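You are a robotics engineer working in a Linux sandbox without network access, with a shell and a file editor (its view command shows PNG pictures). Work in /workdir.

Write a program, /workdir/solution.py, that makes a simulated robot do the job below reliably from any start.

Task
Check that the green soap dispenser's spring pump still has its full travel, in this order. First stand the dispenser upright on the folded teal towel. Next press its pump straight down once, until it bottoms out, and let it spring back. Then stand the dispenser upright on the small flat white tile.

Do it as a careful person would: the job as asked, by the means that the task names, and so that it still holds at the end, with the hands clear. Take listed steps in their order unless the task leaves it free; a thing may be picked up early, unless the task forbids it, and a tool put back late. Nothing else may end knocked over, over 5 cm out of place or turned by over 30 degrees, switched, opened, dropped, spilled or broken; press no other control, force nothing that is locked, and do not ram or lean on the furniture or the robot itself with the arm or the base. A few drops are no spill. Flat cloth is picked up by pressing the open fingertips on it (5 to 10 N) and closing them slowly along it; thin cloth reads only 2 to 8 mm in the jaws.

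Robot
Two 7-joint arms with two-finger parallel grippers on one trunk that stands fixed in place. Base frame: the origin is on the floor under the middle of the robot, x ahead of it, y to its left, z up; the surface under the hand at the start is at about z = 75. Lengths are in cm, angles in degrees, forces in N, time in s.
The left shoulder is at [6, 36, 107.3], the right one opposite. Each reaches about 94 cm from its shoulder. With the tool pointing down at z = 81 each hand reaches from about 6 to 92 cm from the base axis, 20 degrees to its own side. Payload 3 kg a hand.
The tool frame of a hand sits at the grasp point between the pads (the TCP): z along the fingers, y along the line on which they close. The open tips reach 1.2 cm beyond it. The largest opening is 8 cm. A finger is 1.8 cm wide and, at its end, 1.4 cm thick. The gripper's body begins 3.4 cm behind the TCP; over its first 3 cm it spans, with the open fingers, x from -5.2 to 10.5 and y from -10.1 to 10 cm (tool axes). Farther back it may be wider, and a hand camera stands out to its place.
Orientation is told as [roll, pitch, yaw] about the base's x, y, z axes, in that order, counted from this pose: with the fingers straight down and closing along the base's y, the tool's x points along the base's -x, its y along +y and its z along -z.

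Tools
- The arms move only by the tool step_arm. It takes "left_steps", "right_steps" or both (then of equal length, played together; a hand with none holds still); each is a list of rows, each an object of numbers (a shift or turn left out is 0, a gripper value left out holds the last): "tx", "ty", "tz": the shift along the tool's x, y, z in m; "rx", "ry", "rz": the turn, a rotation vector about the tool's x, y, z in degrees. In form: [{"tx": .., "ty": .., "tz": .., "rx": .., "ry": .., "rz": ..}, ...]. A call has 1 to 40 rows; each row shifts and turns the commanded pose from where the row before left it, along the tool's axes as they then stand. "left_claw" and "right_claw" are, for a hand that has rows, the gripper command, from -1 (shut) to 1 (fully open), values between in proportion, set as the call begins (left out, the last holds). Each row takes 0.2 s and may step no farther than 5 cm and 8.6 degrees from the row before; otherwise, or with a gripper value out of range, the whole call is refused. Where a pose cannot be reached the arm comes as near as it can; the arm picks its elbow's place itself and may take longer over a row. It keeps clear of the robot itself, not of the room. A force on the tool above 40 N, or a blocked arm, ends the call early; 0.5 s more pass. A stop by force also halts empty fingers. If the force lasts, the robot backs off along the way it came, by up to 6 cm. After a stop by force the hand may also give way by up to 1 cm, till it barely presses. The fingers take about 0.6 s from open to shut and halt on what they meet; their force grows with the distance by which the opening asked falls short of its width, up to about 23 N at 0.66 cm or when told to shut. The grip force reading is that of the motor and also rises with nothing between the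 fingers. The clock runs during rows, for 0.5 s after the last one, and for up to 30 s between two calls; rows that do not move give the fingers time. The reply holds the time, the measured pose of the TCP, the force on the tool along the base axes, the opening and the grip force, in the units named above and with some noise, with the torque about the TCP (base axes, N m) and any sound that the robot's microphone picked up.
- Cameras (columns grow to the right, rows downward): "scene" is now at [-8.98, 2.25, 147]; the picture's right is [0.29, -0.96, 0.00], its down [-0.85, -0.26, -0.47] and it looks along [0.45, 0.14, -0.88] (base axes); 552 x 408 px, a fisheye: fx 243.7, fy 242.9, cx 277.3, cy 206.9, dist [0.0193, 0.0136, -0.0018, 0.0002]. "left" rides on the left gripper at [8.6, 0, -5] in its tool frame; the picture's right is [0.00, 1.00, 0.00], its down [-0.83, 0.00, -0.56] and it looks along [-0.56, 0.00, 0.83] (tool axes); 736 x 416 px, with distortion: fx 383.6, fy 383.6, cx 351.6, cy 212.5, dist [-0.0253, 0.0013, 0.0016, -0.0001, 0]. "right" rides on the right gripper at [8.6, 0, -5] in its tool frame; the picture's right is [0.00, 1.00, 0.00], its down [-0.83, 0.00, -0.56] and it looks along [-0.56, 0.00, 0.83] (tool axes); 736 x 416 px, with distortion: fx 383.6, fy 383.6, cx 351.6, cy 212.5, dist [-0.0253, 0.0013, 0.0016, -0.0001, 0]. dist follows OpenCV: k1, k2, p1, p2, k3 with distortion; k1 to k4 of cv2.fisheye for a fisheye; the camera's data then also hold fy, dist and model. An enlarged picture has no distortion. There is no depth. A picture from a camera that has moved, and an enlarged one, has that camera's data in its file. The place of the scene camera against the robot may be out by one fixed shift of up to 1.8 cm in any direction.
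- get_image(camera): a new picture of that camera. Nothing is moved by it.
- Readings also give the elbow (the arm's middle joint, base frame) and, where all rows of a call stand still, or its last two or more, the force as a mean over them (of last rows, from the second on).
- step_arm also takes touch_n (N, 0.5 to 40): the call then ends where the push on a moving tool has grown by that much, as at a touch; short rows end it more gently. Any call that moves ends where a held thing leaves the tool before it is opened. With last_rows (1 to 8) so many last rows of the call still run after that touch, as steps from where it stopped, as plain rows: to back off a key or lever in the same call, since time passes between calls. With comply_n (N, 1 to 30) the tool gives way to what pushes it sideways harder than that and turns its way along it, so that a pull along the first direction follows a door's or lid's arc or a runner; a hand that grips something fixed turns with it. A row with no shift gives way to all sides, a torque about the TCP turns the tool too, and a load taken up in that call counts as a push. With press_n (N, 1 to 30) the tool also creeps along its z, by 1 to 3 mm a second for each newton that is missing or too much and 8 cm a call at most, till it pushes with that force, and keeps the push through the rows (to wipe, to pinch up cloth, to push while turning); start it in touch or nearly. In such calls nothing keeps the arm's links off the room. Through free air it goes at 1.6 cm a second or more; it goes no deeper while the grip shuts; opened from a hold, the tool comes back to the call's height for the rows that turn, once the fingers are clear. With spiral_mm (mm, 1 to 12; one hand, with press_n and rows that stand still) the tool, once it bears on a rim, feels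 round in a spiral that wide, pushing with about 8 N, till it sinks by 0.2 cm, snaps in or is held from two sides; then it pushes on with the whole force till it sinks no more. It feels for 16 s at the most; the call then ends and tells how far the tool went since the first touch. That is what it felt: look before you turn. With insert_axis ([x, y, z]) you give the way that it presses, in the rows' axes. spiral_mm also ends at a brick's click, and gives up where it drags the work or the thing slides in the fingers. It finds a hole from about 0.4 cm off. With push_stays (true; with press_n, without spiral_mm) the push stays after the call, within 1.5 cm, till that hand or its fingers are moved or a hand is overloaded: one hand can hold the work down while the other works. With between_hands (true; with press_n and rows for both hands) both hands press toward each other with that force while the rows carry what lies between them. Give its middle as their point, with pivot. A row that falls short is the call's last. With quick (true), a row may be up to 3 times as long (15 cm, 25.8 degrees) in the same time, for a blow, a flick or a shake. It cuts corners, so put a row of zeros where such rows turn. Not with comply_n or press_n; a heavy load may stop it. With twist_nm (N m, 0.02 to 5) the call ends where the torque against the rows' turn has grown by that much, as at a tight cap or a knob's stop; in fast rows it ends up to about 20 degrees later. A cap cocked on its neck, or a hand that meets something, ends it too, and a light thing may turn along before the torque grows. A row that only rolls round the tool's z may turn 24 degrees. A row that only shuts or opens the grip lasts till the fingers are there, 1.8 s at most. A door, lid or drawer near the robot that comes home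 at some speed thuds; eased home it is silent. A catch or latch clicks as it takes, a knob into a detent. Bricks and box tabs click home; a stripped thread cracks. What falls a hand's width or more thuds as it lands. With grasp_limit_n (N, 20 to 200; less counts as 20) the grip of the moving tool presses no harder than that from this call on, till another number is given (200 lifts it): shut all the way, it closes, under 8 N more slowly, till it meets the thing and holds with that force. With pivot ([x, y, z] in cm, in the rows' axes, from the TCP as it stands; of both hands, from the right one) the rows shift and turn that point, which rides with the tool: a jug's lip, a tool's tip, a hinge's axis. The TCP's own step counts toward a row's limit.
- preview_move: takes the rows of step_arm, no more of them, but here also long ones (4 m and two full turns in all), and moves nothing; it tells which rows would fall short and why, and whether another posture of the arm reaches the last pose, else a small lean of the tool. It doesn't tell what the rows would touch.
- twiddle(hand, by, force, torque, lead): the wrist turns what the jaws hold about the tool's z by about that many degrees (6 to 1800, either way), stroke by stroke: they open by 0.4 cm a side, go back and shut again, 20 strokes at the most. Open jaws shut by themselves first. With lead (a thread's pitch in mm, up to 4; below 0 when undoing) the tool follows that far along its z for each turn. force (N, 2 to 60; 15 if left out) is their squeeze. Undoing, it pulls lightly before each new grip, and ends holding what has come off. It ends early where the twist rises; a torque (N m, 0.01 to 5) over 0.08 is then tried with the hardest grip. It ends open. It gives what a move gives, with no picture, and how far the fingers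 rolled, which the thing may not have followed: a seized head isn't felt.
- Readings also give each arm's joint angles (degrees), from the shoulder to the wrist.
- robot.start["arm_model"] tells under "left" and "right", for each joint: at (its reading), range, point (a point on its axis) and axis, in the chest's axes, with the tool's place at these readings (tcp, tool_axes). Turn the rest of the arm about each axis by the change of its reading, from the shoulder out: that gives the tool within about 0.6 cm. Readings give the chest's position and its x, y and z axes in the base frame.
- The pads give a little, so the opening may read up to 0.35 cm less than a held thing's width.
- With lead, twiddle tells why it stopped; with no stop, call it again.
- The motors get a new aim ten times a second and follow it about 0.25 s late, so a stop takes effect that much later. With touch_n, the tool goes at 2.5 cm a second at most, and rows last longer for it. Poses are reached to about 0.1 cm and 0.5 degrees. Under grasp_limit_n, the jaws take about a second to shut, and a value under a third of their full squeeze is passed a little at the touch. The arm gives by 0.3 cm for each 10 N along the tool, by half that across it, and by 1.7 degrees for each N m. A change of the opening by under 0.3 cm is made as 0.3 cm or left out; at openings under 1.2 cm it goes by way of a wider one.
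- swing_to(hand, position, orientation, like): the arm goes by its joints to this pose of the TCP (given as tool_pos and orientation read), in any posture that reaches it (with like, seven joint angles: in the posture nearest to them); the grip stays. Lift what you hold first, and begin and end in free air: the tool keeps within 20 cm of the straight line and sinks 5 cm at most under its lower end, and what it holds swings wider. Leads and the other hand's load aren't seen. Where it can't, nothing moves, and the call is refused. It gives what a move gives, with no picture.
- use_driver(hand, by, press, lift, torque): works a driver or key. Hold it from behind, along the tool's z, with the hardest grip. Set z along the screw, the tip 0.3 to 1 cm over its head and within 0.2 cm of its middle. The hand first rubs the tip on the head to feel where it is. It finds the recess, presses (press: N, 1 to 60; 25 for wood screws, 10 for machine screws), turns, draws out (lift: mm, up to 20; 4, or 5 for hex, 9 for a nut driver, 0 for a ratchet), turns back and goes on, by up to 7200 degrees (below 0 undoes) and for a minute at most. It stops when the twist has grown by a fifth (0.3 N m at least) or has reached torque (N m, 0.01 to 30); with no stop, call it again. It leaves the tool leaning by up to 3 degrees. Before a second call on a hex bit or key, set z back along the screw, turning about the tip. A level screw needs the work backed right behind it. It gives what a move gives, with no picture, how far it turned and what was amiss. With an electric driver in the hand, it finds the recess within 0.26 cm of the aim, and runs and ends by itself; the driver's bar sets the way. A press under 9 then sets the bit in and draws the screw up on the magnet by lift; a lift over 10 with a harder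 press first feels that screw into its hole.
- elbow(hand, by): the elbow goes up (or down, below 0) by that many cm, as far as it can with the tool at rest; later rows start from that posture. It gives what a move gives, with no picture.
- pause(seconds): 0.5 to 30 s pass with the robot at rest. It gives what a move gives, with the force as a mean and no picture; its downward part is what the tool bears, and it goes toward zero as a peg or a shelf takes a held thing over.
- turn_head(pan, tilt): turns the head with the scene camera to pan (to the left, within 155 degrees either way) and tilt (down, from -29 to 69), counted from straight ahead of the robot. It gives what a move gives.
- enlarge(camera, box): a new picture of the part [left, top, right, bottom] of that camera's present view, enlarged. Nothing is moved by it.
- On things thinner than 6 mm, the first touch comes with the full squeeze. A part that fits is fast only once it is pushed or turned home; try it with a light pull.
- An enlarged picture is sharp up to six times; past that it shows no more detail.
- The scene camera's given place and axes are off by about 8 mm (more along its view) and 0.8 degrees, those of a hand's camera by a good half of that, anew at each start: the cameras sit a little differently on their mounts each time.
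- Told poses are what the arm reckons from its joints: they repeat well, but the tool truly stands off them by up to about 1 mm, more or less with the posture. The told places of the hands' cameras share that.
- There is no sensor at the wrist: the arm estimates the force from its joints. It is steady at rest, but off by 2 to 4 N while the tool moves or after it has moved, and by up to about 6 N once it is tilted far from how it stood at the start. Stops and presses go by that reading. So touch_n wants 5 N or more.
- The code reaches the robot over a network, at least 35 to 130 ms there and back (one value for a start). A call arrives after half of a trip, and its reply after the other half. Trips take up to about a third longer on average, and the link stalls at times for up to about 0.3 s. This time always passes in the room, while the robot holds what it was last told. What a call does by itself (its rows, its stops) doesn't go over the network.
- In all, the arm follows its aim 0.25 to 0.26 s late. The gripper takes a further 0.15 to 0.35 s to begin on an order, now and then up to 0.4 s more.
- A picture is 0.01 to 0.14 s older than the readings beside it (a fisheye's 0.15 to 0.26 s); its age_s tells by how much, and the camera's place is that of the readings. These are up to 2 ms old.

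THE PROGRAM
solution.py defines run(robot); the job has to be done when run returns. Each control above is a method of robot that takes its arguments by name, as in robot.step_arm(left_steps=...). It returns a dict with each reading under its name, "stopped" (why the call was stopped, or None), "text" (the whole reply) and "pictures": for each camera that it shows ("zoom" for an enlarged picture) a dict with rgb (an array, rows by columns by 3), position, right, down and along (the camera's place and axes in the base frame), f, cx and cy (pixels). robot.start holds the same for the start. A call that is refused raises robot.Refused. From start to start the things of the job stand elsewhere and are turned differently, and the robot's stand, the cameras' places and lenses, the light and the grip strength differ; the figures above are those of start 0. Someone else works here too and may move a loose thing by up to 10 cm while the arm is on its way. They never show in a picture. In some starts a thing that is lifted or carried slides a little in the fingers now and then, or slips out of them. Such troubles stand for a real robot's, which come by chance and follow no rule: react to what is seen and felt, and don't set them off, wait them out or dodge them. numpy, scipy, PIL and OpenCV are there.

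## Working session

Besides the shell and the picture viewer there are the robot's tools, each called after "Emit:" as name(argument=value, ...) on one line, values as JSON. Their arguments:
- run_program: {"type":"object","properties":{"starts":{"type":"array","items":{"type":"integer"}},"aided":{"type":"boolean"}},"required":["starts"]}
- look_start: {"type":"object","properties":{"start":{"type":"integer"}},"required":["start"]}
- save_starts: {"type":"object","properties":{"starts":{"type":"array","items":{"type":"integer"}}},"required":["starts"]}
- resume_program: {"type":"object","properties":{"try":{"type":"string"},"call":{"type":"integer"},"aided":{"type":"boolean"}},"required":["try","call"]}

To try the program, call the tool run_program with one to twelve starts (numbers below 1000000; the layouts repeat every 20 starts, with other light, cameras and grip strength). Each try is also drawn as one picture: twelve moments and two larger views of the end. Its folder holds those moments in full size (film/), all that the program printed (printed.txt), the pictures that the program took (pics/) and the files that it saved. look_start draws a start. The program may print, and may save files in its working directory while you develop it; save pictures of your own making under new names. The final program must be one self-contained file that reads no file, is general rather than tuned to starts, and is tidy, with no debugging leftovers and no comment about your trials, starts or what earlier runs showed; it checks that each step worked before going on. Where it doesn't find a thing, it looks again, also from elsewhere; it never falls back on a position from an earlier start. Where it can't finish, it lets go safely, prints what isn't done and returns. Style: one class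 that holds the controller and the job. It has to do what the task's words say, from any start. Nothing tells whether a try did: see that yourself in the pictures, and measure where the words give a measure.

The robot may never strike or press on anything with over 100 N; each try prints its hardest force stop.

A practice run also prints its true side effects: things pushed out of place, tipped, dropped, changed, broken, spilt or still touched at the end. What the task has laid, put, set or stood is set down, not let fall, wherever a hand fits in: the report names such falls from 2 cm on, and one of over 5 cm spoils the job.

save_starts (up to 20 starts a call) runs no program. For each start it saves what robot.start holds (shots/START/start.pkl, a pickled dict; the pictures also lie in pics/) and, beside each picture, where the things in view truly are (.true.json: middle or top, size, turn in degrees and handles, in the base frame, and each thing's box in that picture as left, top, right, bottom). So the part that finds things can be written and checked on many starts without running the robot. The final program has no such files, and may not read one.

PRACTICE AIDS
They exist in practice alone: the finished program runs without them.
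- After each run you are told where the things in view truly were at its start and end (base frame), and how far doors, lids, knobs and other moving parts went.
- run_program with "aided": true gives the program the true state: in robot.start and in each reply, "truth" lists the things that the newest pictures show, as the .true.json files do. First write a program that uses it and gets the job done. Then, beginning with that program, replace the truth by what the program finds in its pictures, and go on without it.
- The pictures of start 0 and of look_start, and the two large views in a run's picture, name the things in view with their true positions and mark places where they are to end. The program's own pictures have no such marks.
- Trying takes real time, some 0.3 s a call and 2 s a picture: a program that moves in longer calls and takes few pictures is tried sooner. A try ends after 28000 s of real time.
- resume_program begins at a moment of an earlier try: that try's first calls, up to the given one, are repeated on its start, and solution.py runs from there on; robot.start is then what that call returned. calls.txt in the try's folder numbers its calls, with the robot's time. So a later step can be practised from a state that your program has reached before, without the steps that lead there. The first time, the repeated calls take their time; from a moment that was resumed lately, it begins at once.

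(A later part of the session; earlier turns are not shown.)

View /tmp/m0.png

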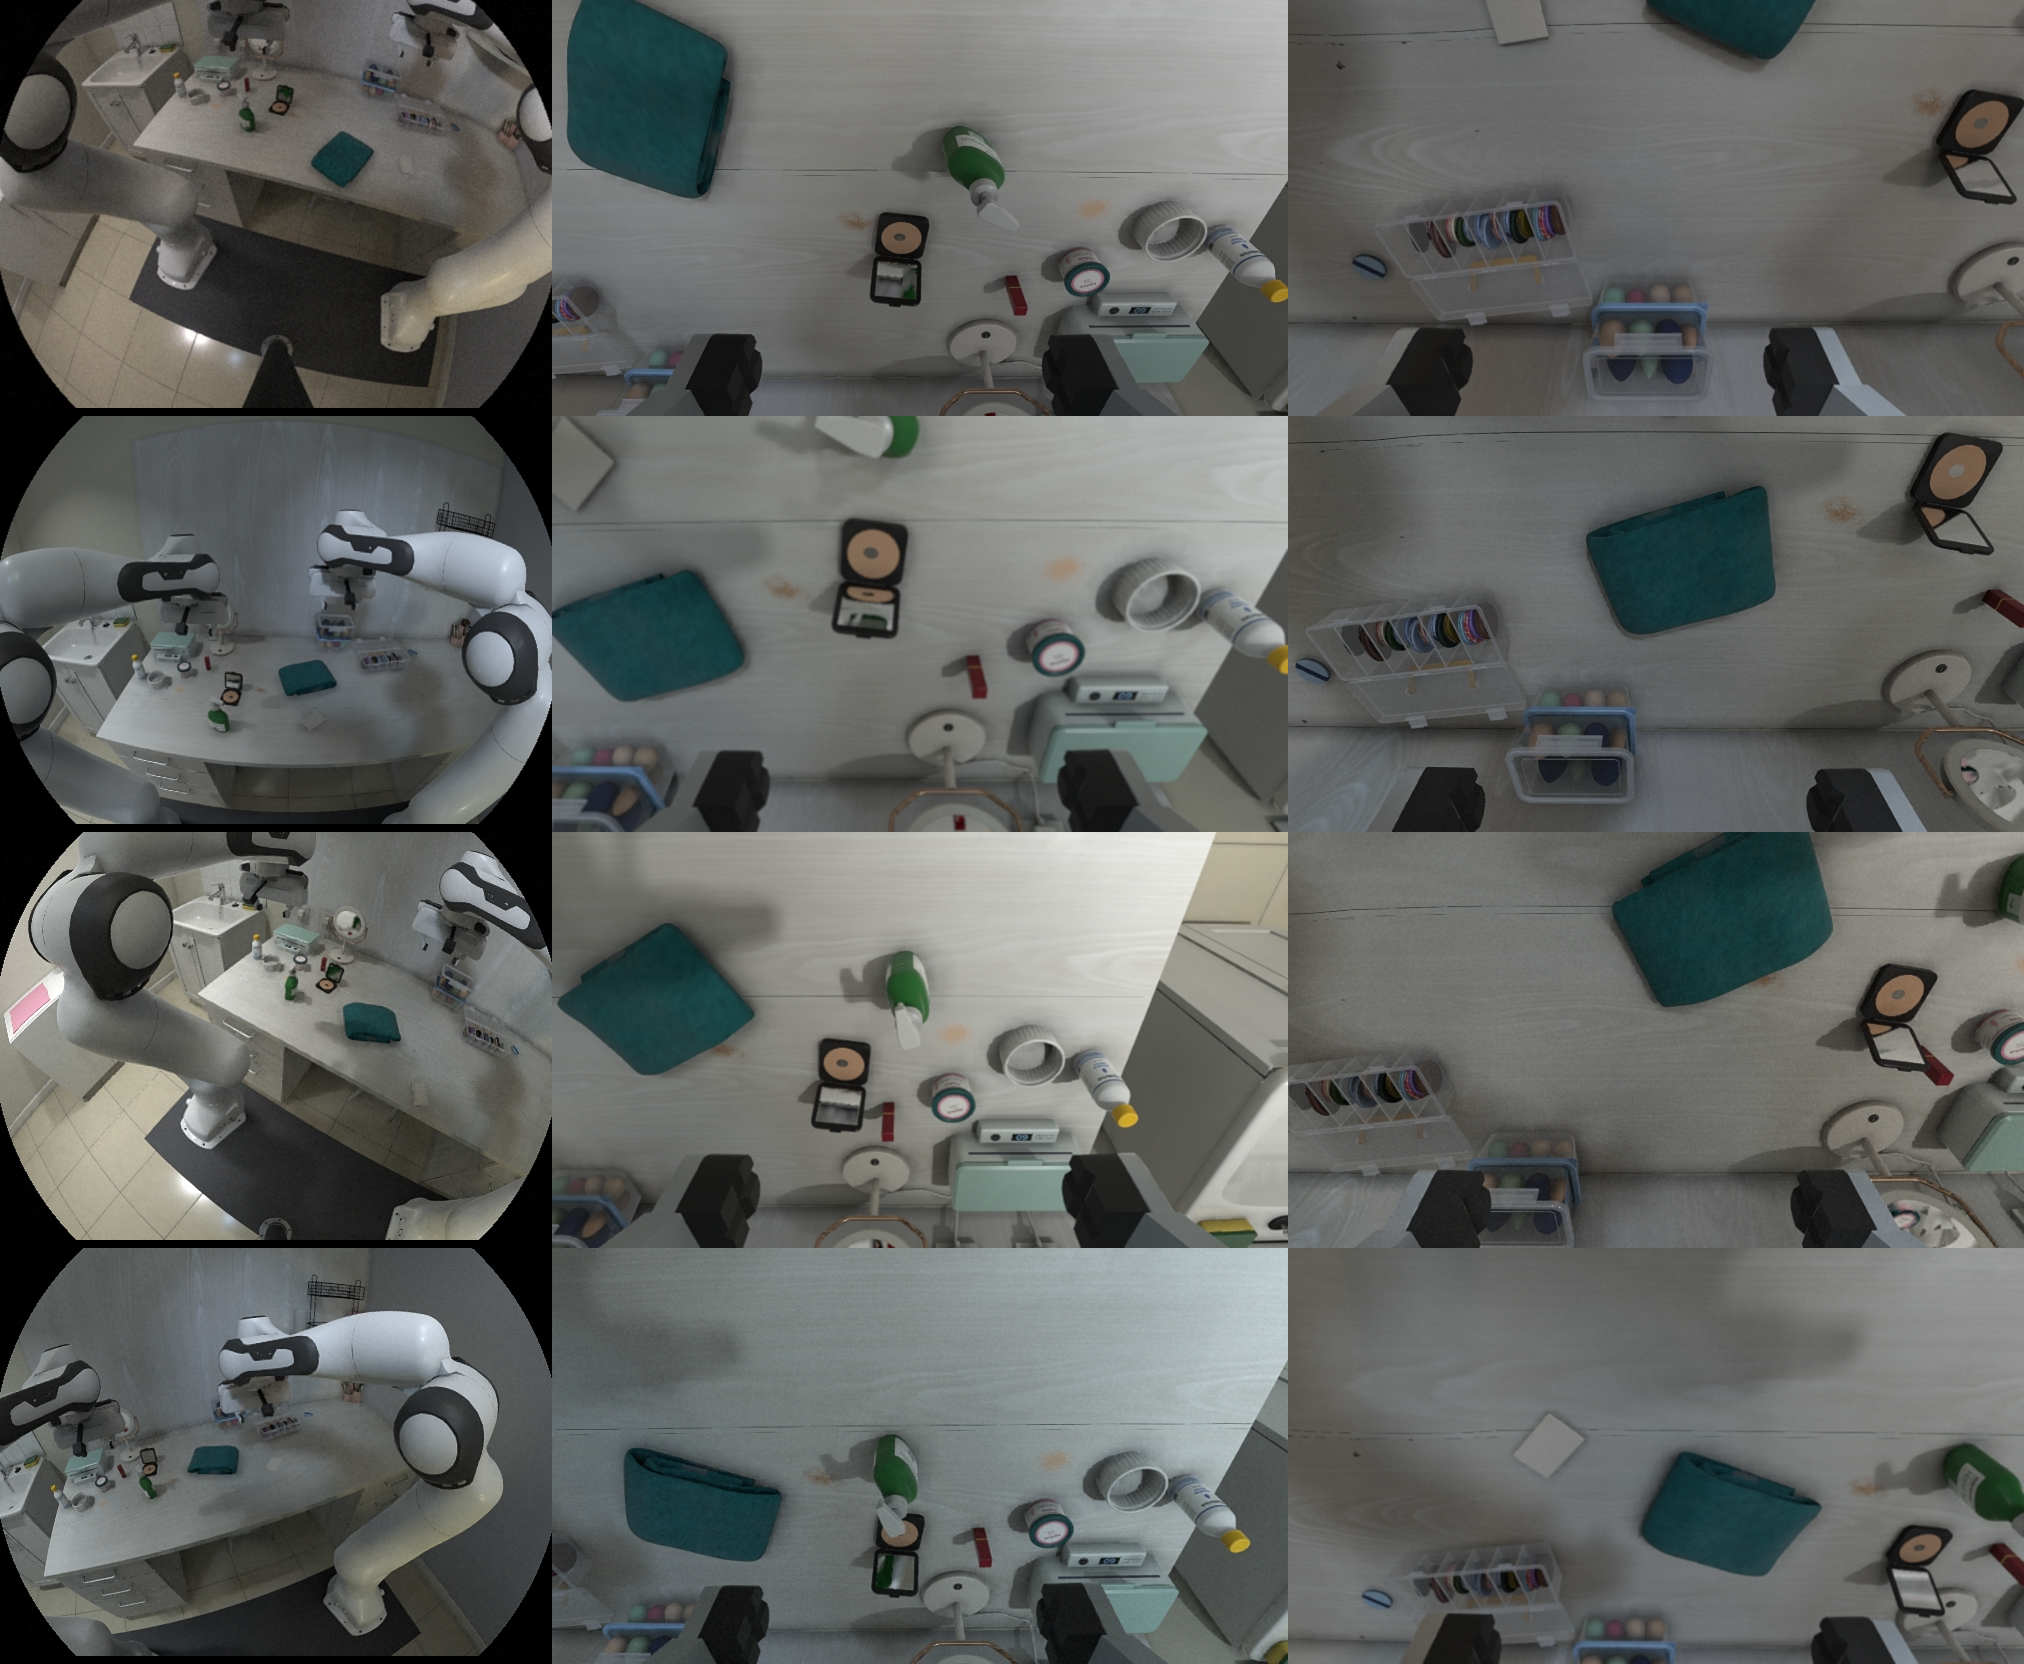

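View /tmp/m1.png

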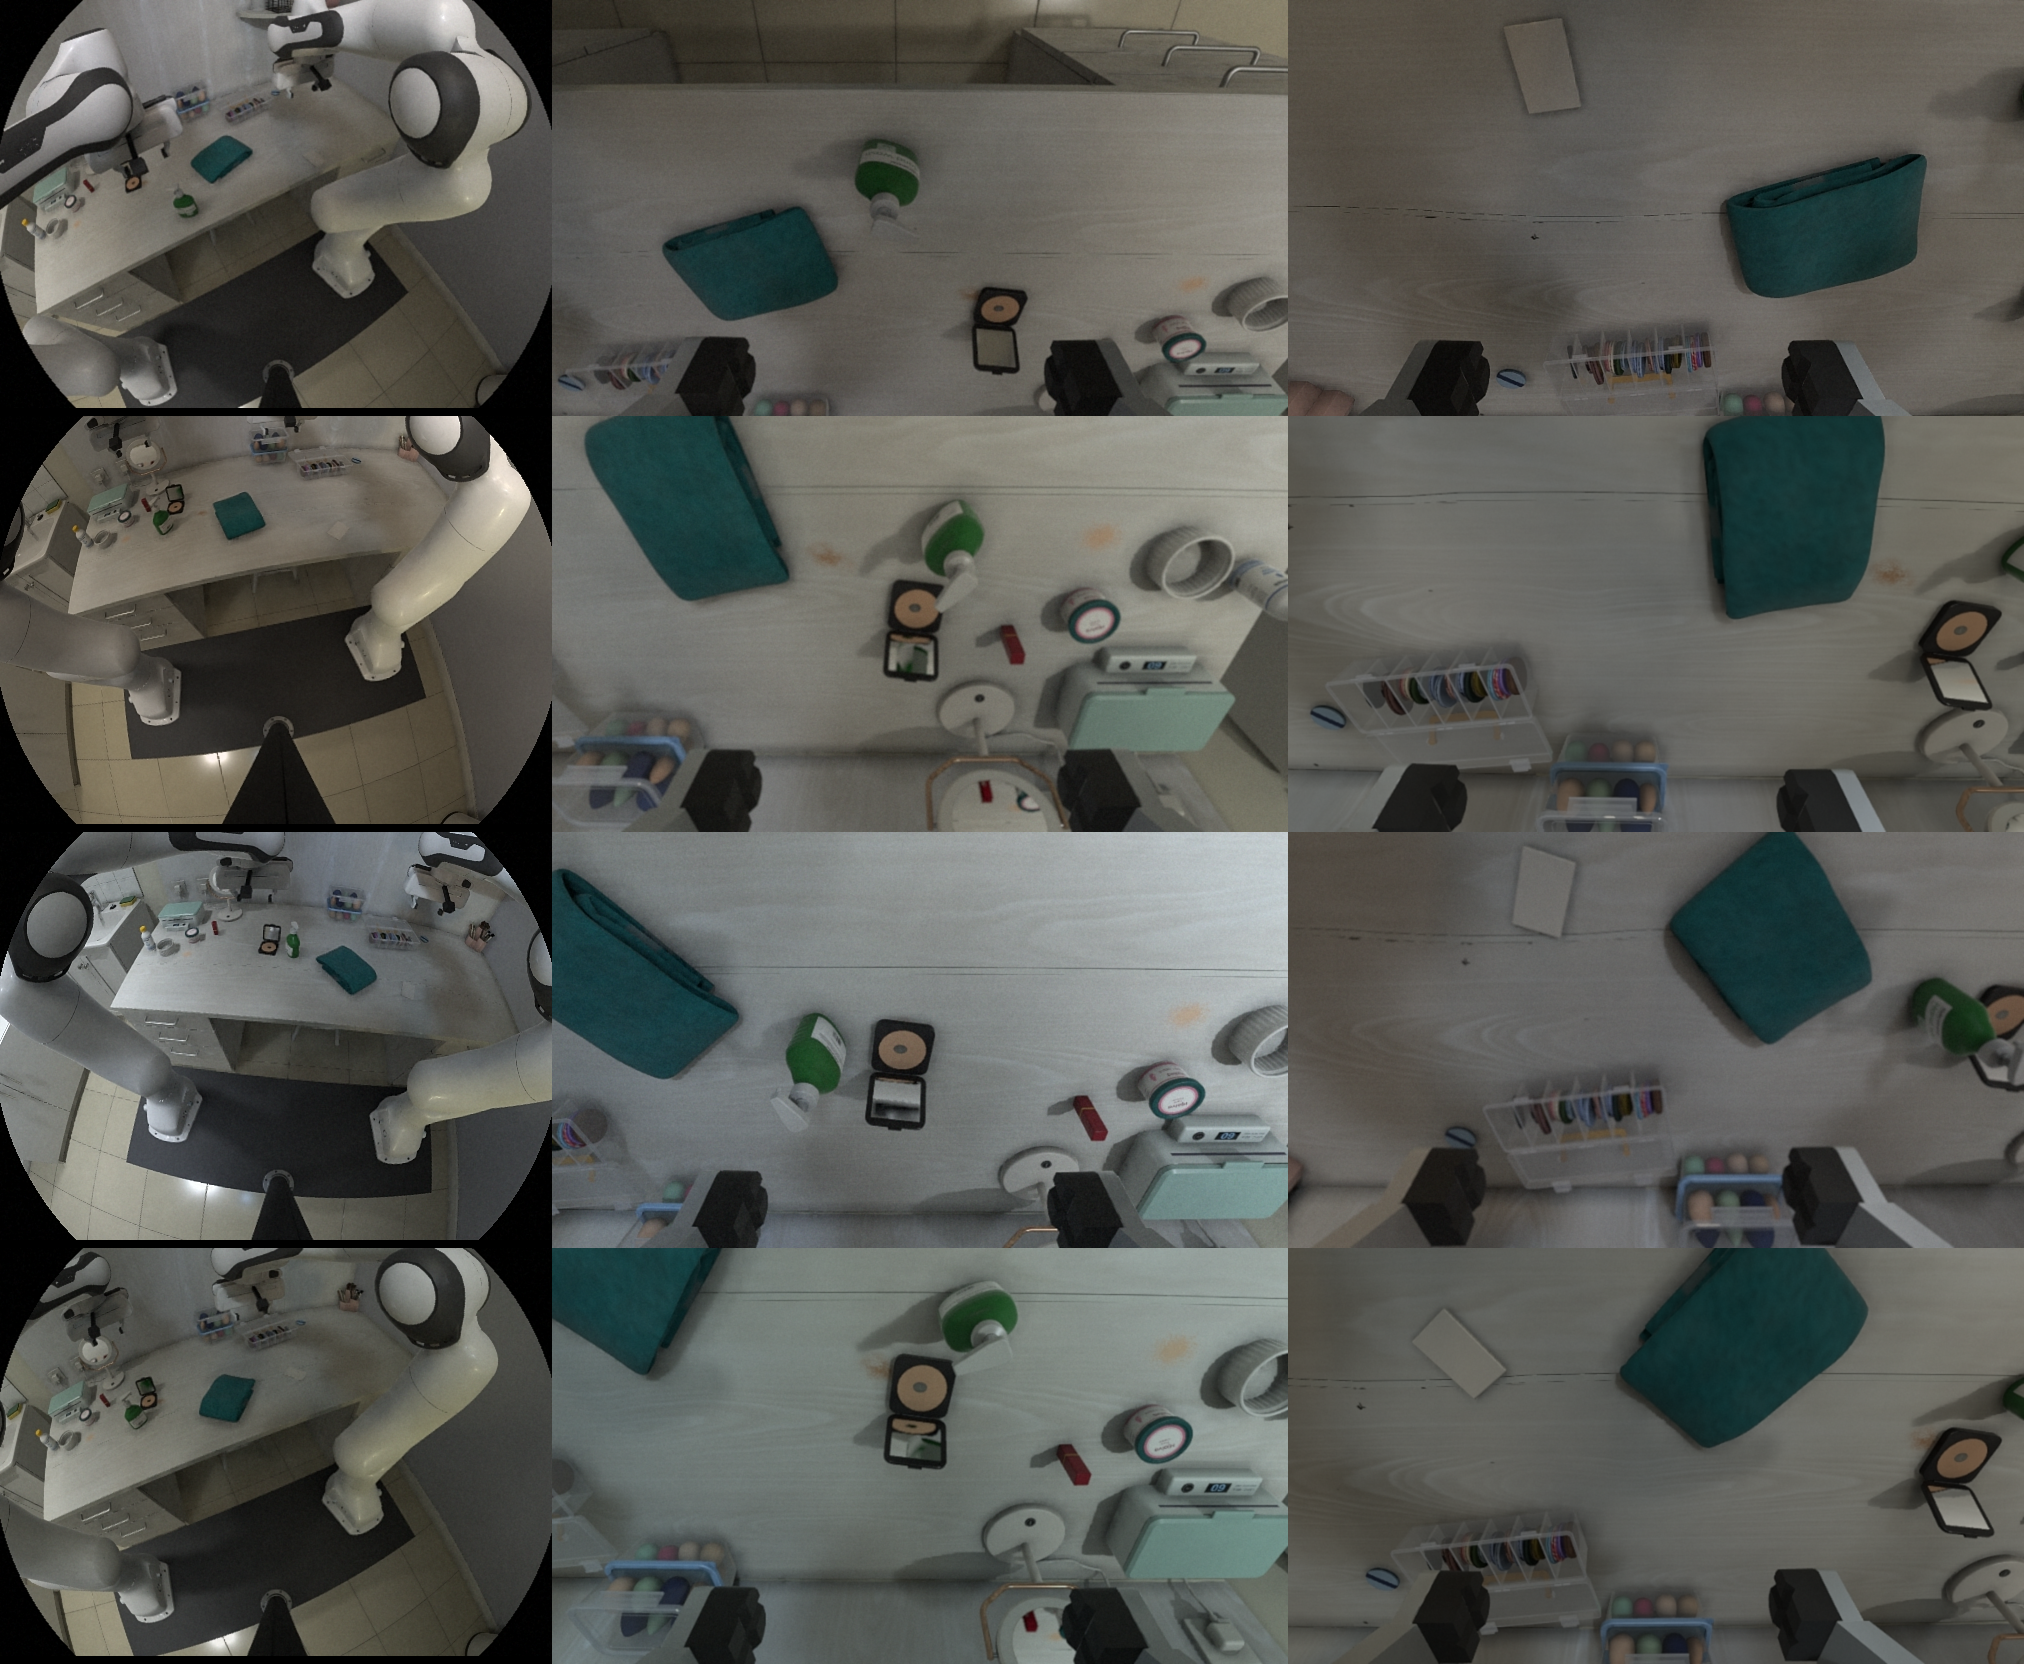

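View /tmp/m3.png

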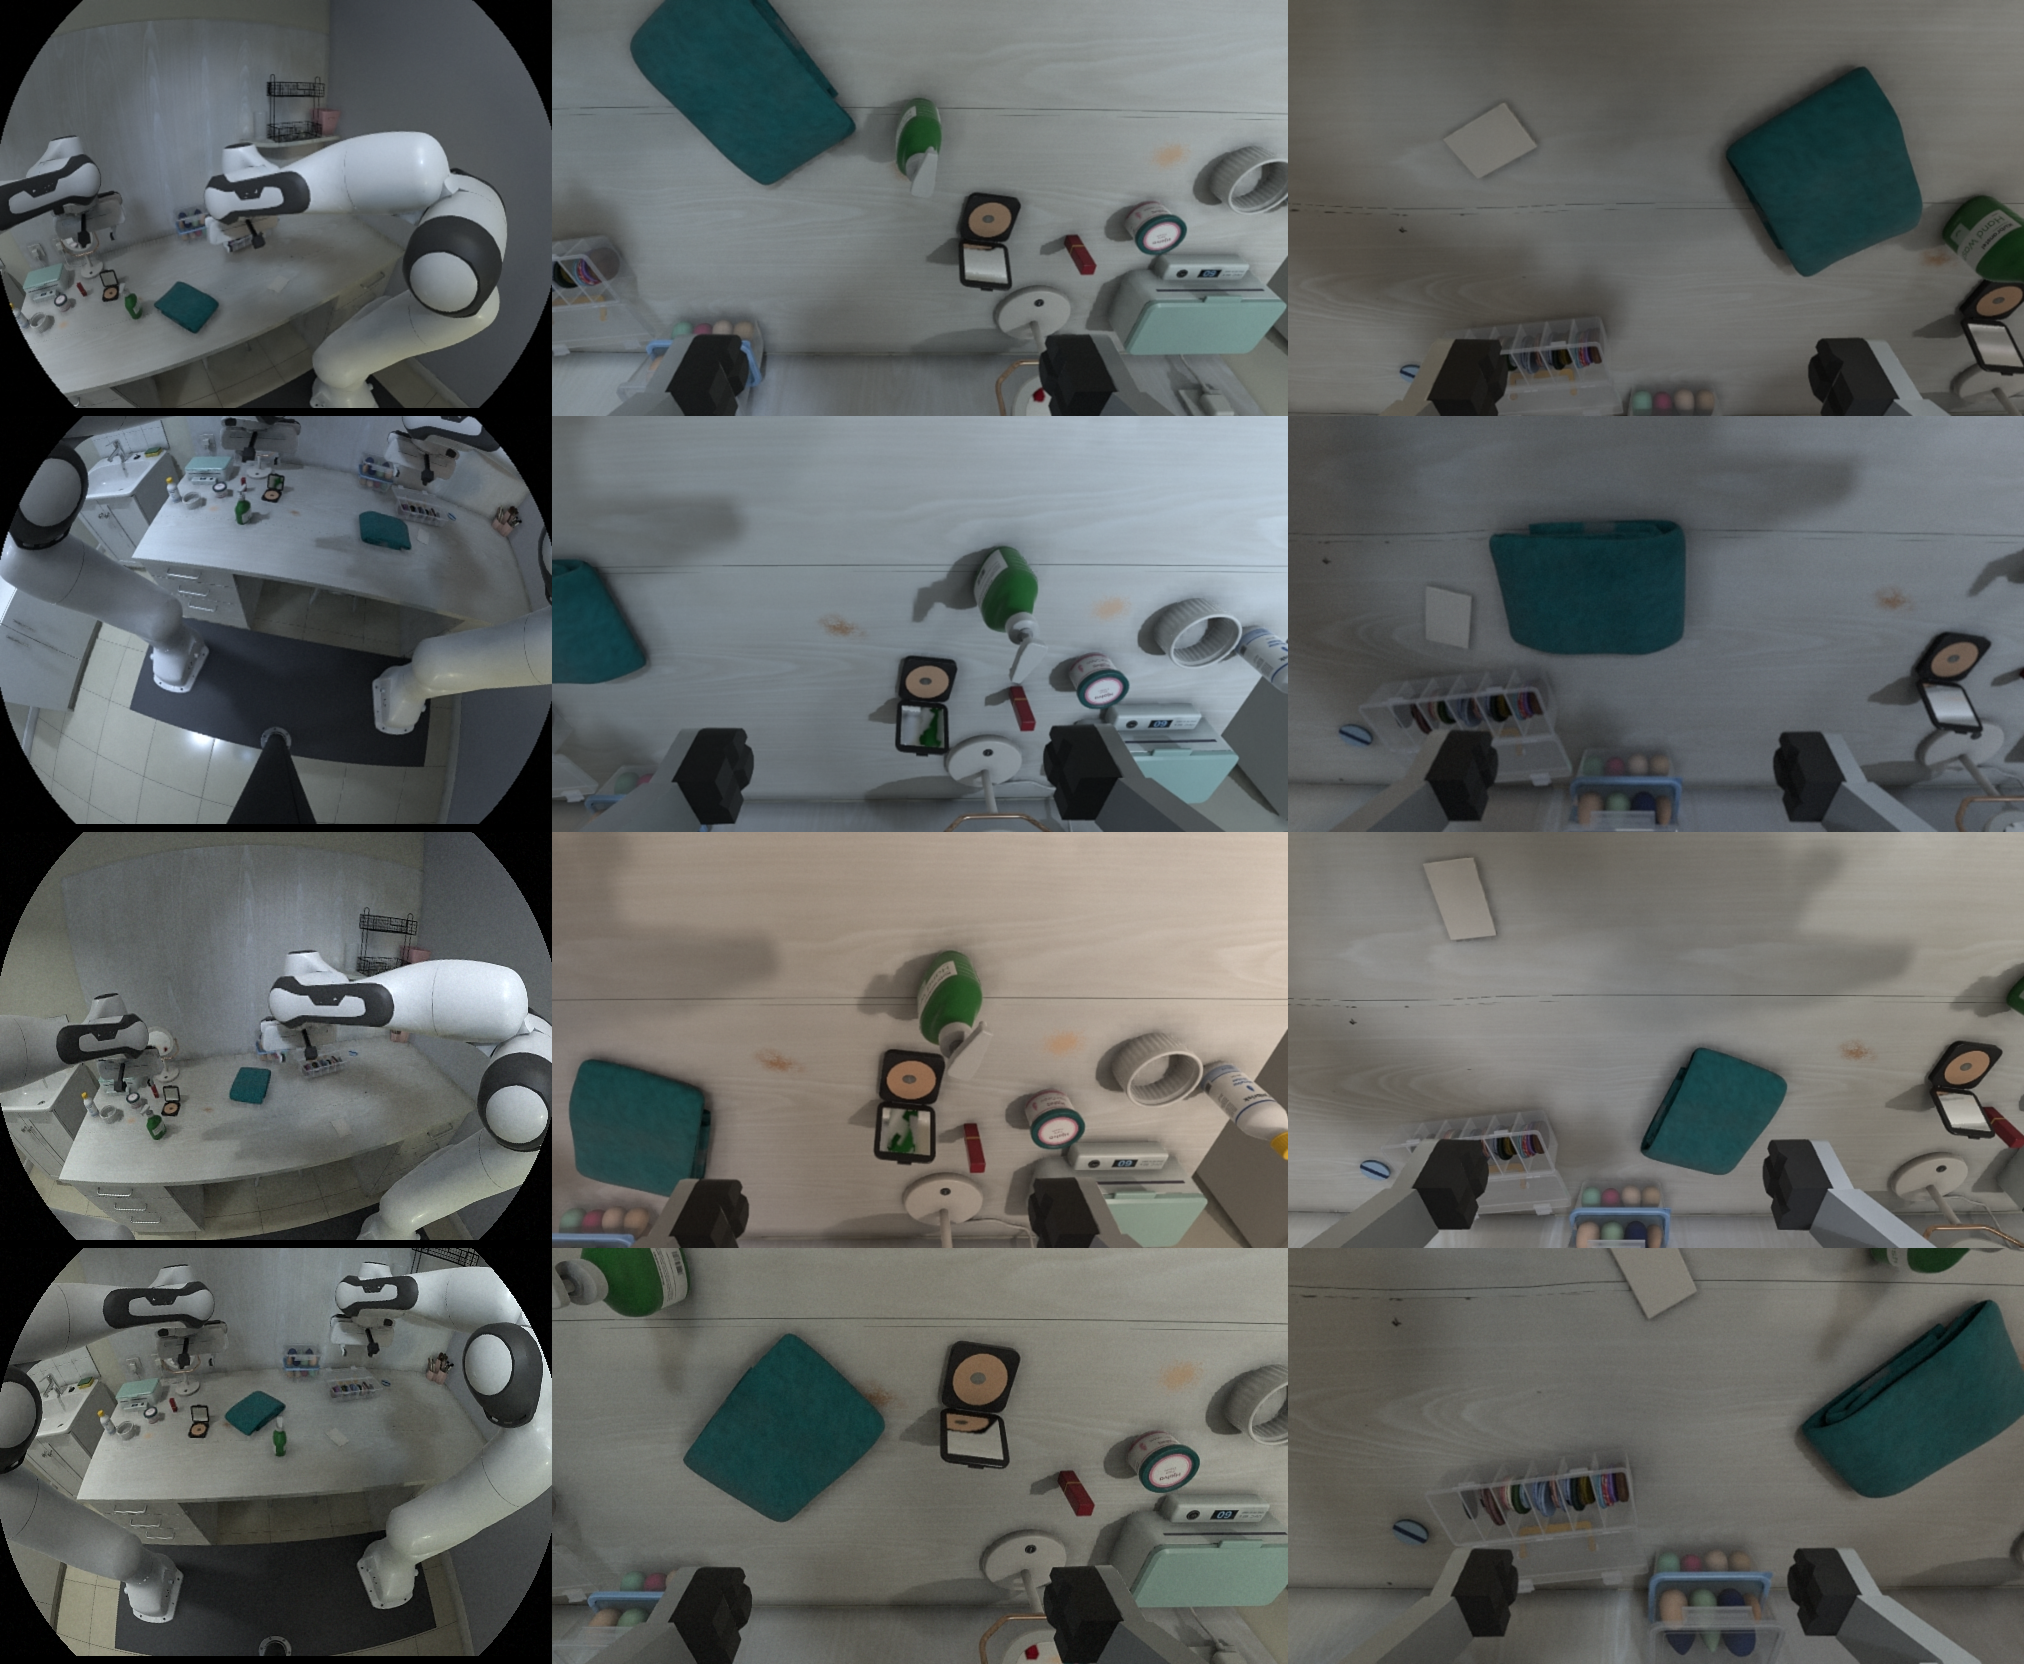

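```bash
mkdir -p /workdir/dev; cd /workdir; cat > dev/base.py <<'E'
import numpy as np, pickle
from scipy.spatial.transform import Rotation as Rot
R0=np.diag([-1.,1,-1])
def ori2R(o): return Rot.from_euler('xyz',o,degrees=True).as_matrix()@R0
def R2ori(R): return Rot.from_matrix(R@R0).as_euler('xyz',degrees=True)
def pose(yaw,tilt=0,spin=0):
    return Rot.from_euler('z',yaw,degrees=True).as_matrix()@Rot.from_euler('y',-tilt,degrees=True).as_matrix()@R0@Rot.from_euler('z',spin,degrees=True).as_matrix()
class B:
    def __init__(s,robot):
        s.r=robot; s.last=robot.start; s.truth={}; s.note(robot.start)
    def note(s,rep):
        s.last={**s.last,**rep}
        for t in rep.get('truth',[]) or []: s.truth[t['name']]=t
        return rep
    def cur(s,h): return np.array(s.last[h+'_tool_pos']),ori2R(s.last[h+'_orientation'])
    def rows(s,p0,R_0,p1,R1,step=4.5,turn=8):
        rv=Rot.from_matrix(R_0.T@R1).as_rotvec()
        n=max(1,int(np.ceil(max(np.linalg.norm(p1-p0)/step,np.degrees(np.linalg.norm(rv))/turn))))
        out=[];R=R_0
        for i in range(n):
            d=R.T@(p1-p0)/n/100; w=np.degrees(rv)/n
            out.append(dict(tx=float(d[0]),ty=float(d[1]),tz=float(d[2]),rx=float(w[0]),ry=float(w[1]),rz=float(w[2])))
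            R=R@Rot.from_rotvec(rv/n).as_matrix()
        return out
    def go(s,h,p=None,R=None,step=4.5,claw=None,**kw):
        p0,R_0=s.cur(h)
        p=p0 if p is None else np.array(p,float); R=R_0 if R is None else R
        rows=s.rows(p0,R_0,p,R,step)
        for i in range(0,len(rows),40):
            a={h+'_steps':rows[i:i+40]}
            if claw is not None: a[h+'_claw']=claw
            rep=s.note(s.r.step_arm(**a,**kw))
            if rep['stopped']: break
        print('go',h,np.round(p,2),'->',rep[h+'_tool_pos'],rep[h+'_orientation'],'F',rep[h+'_contact_force'],'w',rep[h+'_width'],'stop',rep['stopped'],'t',rep['t'])
        return rep
    def cam_at(s,h,c,R,**kw):
        return s.go(h,np.array(c)-R@np.array([8.6,0,-5]),R,**kw)
    def pic(s,c):
        rep=s.note(s.r.get_image(camera=c)); return rep['pictures'][c]
E
cat dev/base.py > solution.py; cat >> solution.py <<'E'
def run(robot):
    b=B(robot)
    print(robot.start.get('truth'))
    d=np.array(b.truth['soap dispenser']['centre']); tw=np.array(b.truth['folded hand towel']['centre'])
    rep=b.go('right',[45,-50,118])
    print(rep['text']); print(rep.keys(), rep.get('pictures',{}).keys())
    for yaw in (-33,12,57):
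        u=np.array([np.cos(np.radians(yaw)),np.sin(np.radians(yaw)),0])
        c=d-u*24; c[2]=100
        b.cam_at('left',c,pose(yaw,56))
        c[2]=85
        rep=b.cam_at('left',c,pose(yaw,56))
        b.pic('left')
        r=robot.enlarge(camera='left',box=[230,40,470,400]); print(r['text'], {k:(v if k!='rgb' else v.shape) for k,v in r['pictures']['zoom'].items()})
        r=robot.enlarge(camera='left',box=[270,70,430,210])
        c[2]=100
        b.cam_at('left',c,pose(yaw,56))
    b.go('left',[45,40,118],pose(0))
    for yaw in (66,21,-24):
        u=np.array([np.cos(np.radians(yaw)),np.sin(np.radians(yaw)),0])
        c=tw-u*24; c[2]=100
        b.cam_at('right',c,pose(yaw,50))
        c[2]=84
        rep=b.cam_at('right',c,pose(yaw,50))
        b.pic('right')
        c[2]=100
        b.cam_at('right',c,pose(yaw,50))
E
```

```text
(no output)
```

Emit:
run_program(starts=[0], aided=true)

```text
start 0: the program ran to its end; ended at 40 s after 32 calls; force stops 0; side effects: none; picture: runs/002_start0/film.png
truly, at the start (base frame, cm): soap dispenser middle [59.6, 35.9, 81.8], turned -123.0 degrees; folded hand towel middle [53.6, -5.0, 77.7], turned 156.0 degrees; soap dispenser pump middle [60.2, 36.7, 90.8], slid to -0.0 (shut 0.0, open 1.3); swatch tile middle [60.5, -31.8, 75.3], turned 8.0 degrees
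truly, at the end (base frame, cm): soap dispenser middle [59.6, 35.9, 81.8], turned -123.0 degrees; folded hand towel middle [53.6, -5.0, 77.7], turned 156.0 degrees; soap dispenser pump middle [60.2, 36.7, 90.8], slid to -0.0 (shut 0.0, open 1.3); swatch tile middle [60.5, -31.8, 75.3], turned 8.0 degrees
truly, parts that move: soap dispenser pump slides from 0 (shut) to 13 (open) mm: -0 at the start, -0 to -0 on the way, -0 at the end; top left desk drawer slides from 0 (shut) to 380 (open) mm: 0 at the start, 0 to 0 on the way, 0 at the end; powder compact lid turns from 0 (shut) to 125 (open) degrees: 110 at the start, 110 to 110 on the way, 110 at the end
44.88  32.77 104.33] -> [44.88, 32.77, 104.42] [-0.3, -56.0, 12.7] F [0.4, -0.1, 0.3] w 7.99 stop None t 12.4
go left [44.88 32.77 89.33] -> [44.85, 32.84, 89.33] [0.2, -56.3, 11.4] F [-0.2, -0.4, 0.2] w 7.99 stop None t 13.8
1.15 times; it has an f, cx and cy of its own {'position': array([36.07, 31.09, 84.93]), 'right': array([-0.1998,  0.9799,  0.0015]), 'down': array([-0.0048, -0.0025,  1.    ]), 'along': array([0.9799, 0.1998, 0.0052]), 'f': 439.8, 'cx': 369.7, 'cy': 199.7, 'age_s': 0.037, 'rgb': (416, 736, 3)}
go left [ 44.88  32.77 104.33] -> [44.96, 32.69, 104.28] [-0.4, -55.5, 12.5] F [-0.6, 0.3, -2.7] w 7.99 stop None t 15.5
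go left [ 51.41  23.28 104.33] -> [51.43, 23.39, 104.36] [0.1, -56.4, 56.9] F [-1.0, 1.2, -1.3] w 7.99 stop None t 18.0
go left [51.41 23.28 89.33] -> [51.4, 23.21, 89.32] [-0.3, -55.9, 57.3] F [-1.0, 0.0, 0.9] w 7.99 stop None t 19.4
1.15 times; it has an f, cx and cy of its own {'position': array([46.48, 15.67, 85.02]), 'right': array([-0.8387,  0.5445, -0.0033]), 'down': array([-0.003 ,  0.0014,  1.    ]), 'along': array([5.445e-01, 8.387e-01, 5.000e-04]), 'f': 439.8, 'cx': 369.7, 'cy': 199.7, 'age_s': 0.035, 'rgb': (416, 736, 3)}
go left [ 51.41  23.28 104.33] -> [51.42, 23.24, 104.43] [-0.2, -55.7, 57.1] F [-0.7, 0.3, -2.4] w 7.99 stop None t 21.3
go left [ 45.  40. 118.] -> [45.03, 39.99, 118.06] [0.1, -0.3, -0.4] F [-0.2, -0.5, -1.3] w 7.99 stop None t 23.9
go right [ 47.64 -18.38 103.37] -> [47.66, -18.38, 103.37] [-0.1, -50.3, 66.2] F [0.4, 1.9, -0.9] w 7.99 stop None t 26.6
go right [ 47.64 -18.38  87.37] -> [47.54, -18.47, 87.37] [0.1, -49.8, 65.7] F [-0.5, 1.4, -0.9] w 7.99 stop None t 28.2
go right [ 47.64 -18.38 103.37] -> [47.71, -18.3, 103.4] [0.0, -49.8, 65.9] F [-1.4, 3.5, -3.1] w 7.99 stop None t 29.8
go right [ 39.93 -10.25 103.37] -> [39.87, -10.34, 103.35] [0.2, -50.1, 21.1] F [0.5, 1.5, -2.5] w 7.99 stop None t 31.8
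go right [ 39.93 -10.25  87.37] -> [39.93, -10.27, 96.23] [0.4, -50.0, 20.7] F [0.1, 1.9, -0.9] w 7.99 stop None t 34.1
go right [ 39.93 -10.25 103.37] -> [39.89, -10.14, 103.45] [-0.5, -49.9, 21.6] F [1.7, 3.1, -2.5] w 7.99 stop None t 35.2
go right [ 40.22   0.96 103.37] -> [40.26, 0.87, 103.31] [-0.3, -50.0, -24.2] F [1.2, 1.3, -0.8] w 7.99 stop None t 37.0
go right [40.22  0.96 87.37] -> [40.25, 1.01, 87.43] [0.3, -50.1, -24.1] F [0.6, 2.2, -0.4] w 7.99 stop None t 38.4
go right [ 40.22   0.96 103.37] -> [40.31, 0.99, 103.4] [0.3, -49.6, -23.9] F [1.4, 2.5, -1.7] w 7.99 stop None t 39.9
```

```bash
cd /workdir/runs/002_start0; ls . pics film; head -c 4000 printed.txt; cat calls.txt | cut -c1-200 | head -40
```

```text
.:
calls.txt
film
film.png
pics
printed.txt
solution.py

film:
00_0s.png
01_6s.png
02_6s.png
03_12s.png
04_18s.png
05_18s.png
06_24s.png
07_24s.png
08_30s.png
09_35s.png
10_35s.png
11_40s.png

pics:
000_left.json
000_left.png
000_right.json
000_right.png
000_scene.json
000_scene.png
005_left.json
005_left.png
006_zoom.json
006_zoom.png
007_zoom.json
007_zoom.png
012_left.json
012_left.png
013_zoom.json
013_zoom.png
014_zoom.json
014_zoom.png
019_left.json
019_left.png
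020_zoom.json
020_zoom.png
021_zoom.json
021_zoom.png
027_right.json
027_right.png
032_right.json
032_right.png
037_right.json
037_right.png
[{'name': 'soap dispenser', 'centre': [59.6, 35.9, 81.8], 'size': [7.8, 5.0, 13.7], 'yaw': -123.0, 'tilt': 0, 'foot_top_z': [75.0, 88.7]}, {'name': 'folded hand towel', 'centre': [53.6, -5.0, 77.7], 'size': [23.8, 17.6, 5.5], 'yaw': 156.0, 'tilt': 0, 'foot_top_z': [74.0, 81.3]}, {'name': 'soap dispenser pump', 'centre': [60.2, 36.7, 90.8], 'handles': [[59.6, 35.9, 91.5]], 'moves': 'slides', 'axis': [0.0, 0.0, -1.0], 'now': -0.0, 'shut_open': [0.0, 1.3]}, {'name': 'swatch tile', 'centre': [60.5, -31.8, 75.3], 'size': [9.0, 6.0, 0.6], 'yaw': 8.0, 'tilt': 0, 'foot_top_z': [75.0, 75.6]}]
go right [ 45. -50. 118.] -> [45.0, -50.0, 117.99] [0.2, -0.1, 0.0] F [-1.3, 0.9, 0.9] w 7.99 stop None t 2.4
t: 2.4
left_tool_pos: [46.24, 26.68, 118.72]
left_orientation: [0.0, 0.0, -0.1]
left_contact_force: [-0.4, -0.1, -0.1]
left_wrist_torque: [0.14, 0.03, 0.03]
left_width: 7.99
left_grip_force: 0.1
left_joint angles: [4.5, -26.9, 7.0, 128.5, 3.2, 78.3, 10.0]
left_elbow: [-0.98, 35.59, 139.2]
right_tool_pos: [45.0, -50.0, 117.99]
right_orientation: [0.2, -0.1, 0.0]
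right_contact_force: [-1.3, 0.9, 0.9]
right_wrist_torque: [-0.05, -0.13, 0.12]
right_width: 7.99
right_grip_force: 0.0
right_joint angles: [-3.2, -27.3, -13.7, 129.3, -6.2, 77.4, -14.1]
right_elbow: [-1.51, -37.49, 139.11]
right joints allow a turn about the tool's z of: [140.0, -250.0]
chest position: [0.02, 0.03, 107.31]
chest axes: [[1.0, -0.0001, -0.0001], [0.0001, 1.0, -0.0002], [0.0001, 0.0002, 1.0]]
head pan, tilt: [16.9, 62.1]
dict_keys(['stopped', 'text', 't', 'left_tool_pos', 'left_orientation', 'left_contact_force', 'left_wrist_torque', 'left_width', 'left_grip_force', 'left_joint angles', 'left_elbow', 'right_tool_pos', 'right_orientation', 'right_contact_force', 'right_wrist_torque', 'right_width', 'right_grip_force', 'right_joint angles', 'right_elbow', "right joints allow a turn about the tool's z of", 'chest position', 'chest axes', 'head pan, tilt', 'truth', 'pictures']) dict_keys([])
go left [ 46.98  44.09 104.33] -> [46.91, 44.06, 104.32] [0.4, -56.2, -33.5] F [0.0, -0.3, -0.3] w 7.99 stop None t 4.8
go left [46.98 44.09 89.33] -> [46.89, 44.13, 89.38] [0.3, -56.1, -33.3] F [-0.4, -0.2, -0.6] w 7.99 stop None t 6.2
1.15 times; it has an f, cx and cy of its own {'position': array([39.31, 49.15, 85.01]), 'right': array([5.436e-01, 8.394e-01, 6.000e-04]), 'down': array([-0.0038,  0.0018,  1.    ]), 'along': array([ 0.8394, -0.5436,  0.0041]), 'f': 439.8, 'cx': 369.7, 'cy': 199.7, 'age_s': 0.043, 'rgb': (416, 736, 3)}
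go left [ 46.98  44.09 104.33] -> [47.14, 44.13, 104.25] [-0.5, -55.5, -32.4] F [-0.6, 0.9, -1.9] w 7.99 stop None t 7.8
go left [ 44.88  32.77 104.33] -> [44.88, 32.77, 104.42] [-0.3, -56.0, 12.7] F [0.4, -0.1, 0.3] w 7.99 stop None t 12.4
go left [44.88 32.77 89.33] -> [44.85, 32.84, 89.33] [0.2, -56.3, 11.4] F [-0.2, -0.4, 0.2] w 7.99 stop None t 13.8
1.15 times; it has an f, cx and cy of its own {'position': array([36.07, 31.09, 84.93]), 'right': array([-0.1998,  0.9799,  0.0015]), 'down': array([-0.0048, -0.0025,  1.    ]), 'along': array([0.9799, 0.1998, 0.0052]), 'f': 439.8, 'cx': 369.7, 'cy': 199.7, 'age_s': 0.037, 'rgb': (416, 736, 3)}
go left [ 44.88  32.77 104.33] -> [44.96, 32.69, 104.28] [-0.4, -55.5, 12.5] F [-0.6, 0.3, -2.7] w 7.99 stop None t 15.5
go left [ 51.41  23.28 104.33] -> [51.43, 23.39, 104.36] [0.1, -56.4, 56.9] F [-1.0, 1.2, -1.3] w 7.99 stop None t 18.0
go left [51.41 23.28 89.33] -> [51.4, 23.21, 89.32] [-0.3, -55.9, 57.3] F [-1.0, 0.0, 0.9] w 7.99 stop None t 19.4
1.15 times; it has an f, cx and cy of its own {'position': array([46.48, 15.67, 85.02]), 'right': array([-0.8387,  0.5445, -0.0033]), 'down': array([-0.003 ,  0.0014,  1.    ]), 'along': array([5.445e-01, 8.387e-01, 5.000e-04]), 'f': 439.8, 'cx': 369.7, 'cy': 199.7, 'age_s': 0.035, 'rgb': (416, 736, 3)}
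go left [ 51.41  23.28 104.33] -> [51.42, 23.24, 104.43] [-0.2, -55.7, 57.1] F [-0.7, 0.3, -2.4] w 7.99 stop None t 21.3
go left [ 45.  40. 118.] -> [45.03, 39.99, 1 2.4 s step_arm
2 4.8 s step_arm
3 6.2 s step_arm
4 6.3 s get_image
5 6.3 s enlarge
6 6.5 s enlarge
7 7.8 s step_arm
8 12.4 s step_arm
9 13.8 s step_arm
10 13.8 s get_image
11 13.9 s enlarge
12 14.1 s enlarge
13 15.5 s step_arm
14 18.0 s step_arm
15 19.4 s step_arm
16 19.5 s get_image
17 19.6 s enlarge
18 19.7 s enlarge
19 21.3 s step_arm
20 23.9 s step_arm
21 26.6 s step_arm
22 28.2 s step_arm
23 28.3 s get_image
24 29.8 s step_arm
25 31.8 s step_arm
26 34.1 s step_arm
27 34.2 s get_image
28 35.2 s step_arm
29 37.0 s step_arm
30 38.4 s step_arm
31 38.5 s get_image
32 39.9 s step_arm
```

```bash
cd /workdir; cat > dev/mont.py <<'E'
import sys
from PIL import Image, ImageDraw
out,cols,scale=sys.argv[1],int(sys.argv[2]),float(sys.argv[3]); fs=sys.argv[4:]
ims=[Image.open(f).convert('RGB') for f in fs]
ims=[i.resize((int(i.width*scale),int(i.height*scale)),Image.LANCZOS) for i in ims]
w=max(i.width for i in ims);h=max(i.height for i in ims)
M=Image.new('RGB',(w*cols,h*((len(ims)+cols-1)//cols)))
for k,i in enumerate(ims):
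    ImageDraw.Draw(i).text((3,3),'/'.join(fs[k].split('/')[-3:]),fill=(255,255,0))
    M.paste(i,(w*(k%cols),h*(k//cols)))
M.save(out)
E
P=runs/002_start0/pics; python3 dev/mont.py /tmp/a.png 3 0.9 $P/005_left.png $P/012_left.png $P/019_left.png $P/007_zoom.png $P/014_zoom.png $P/021_zoom.png $P/027_right.png $P/032_right.png $P/037_right.png
```

```text
(no output)
```

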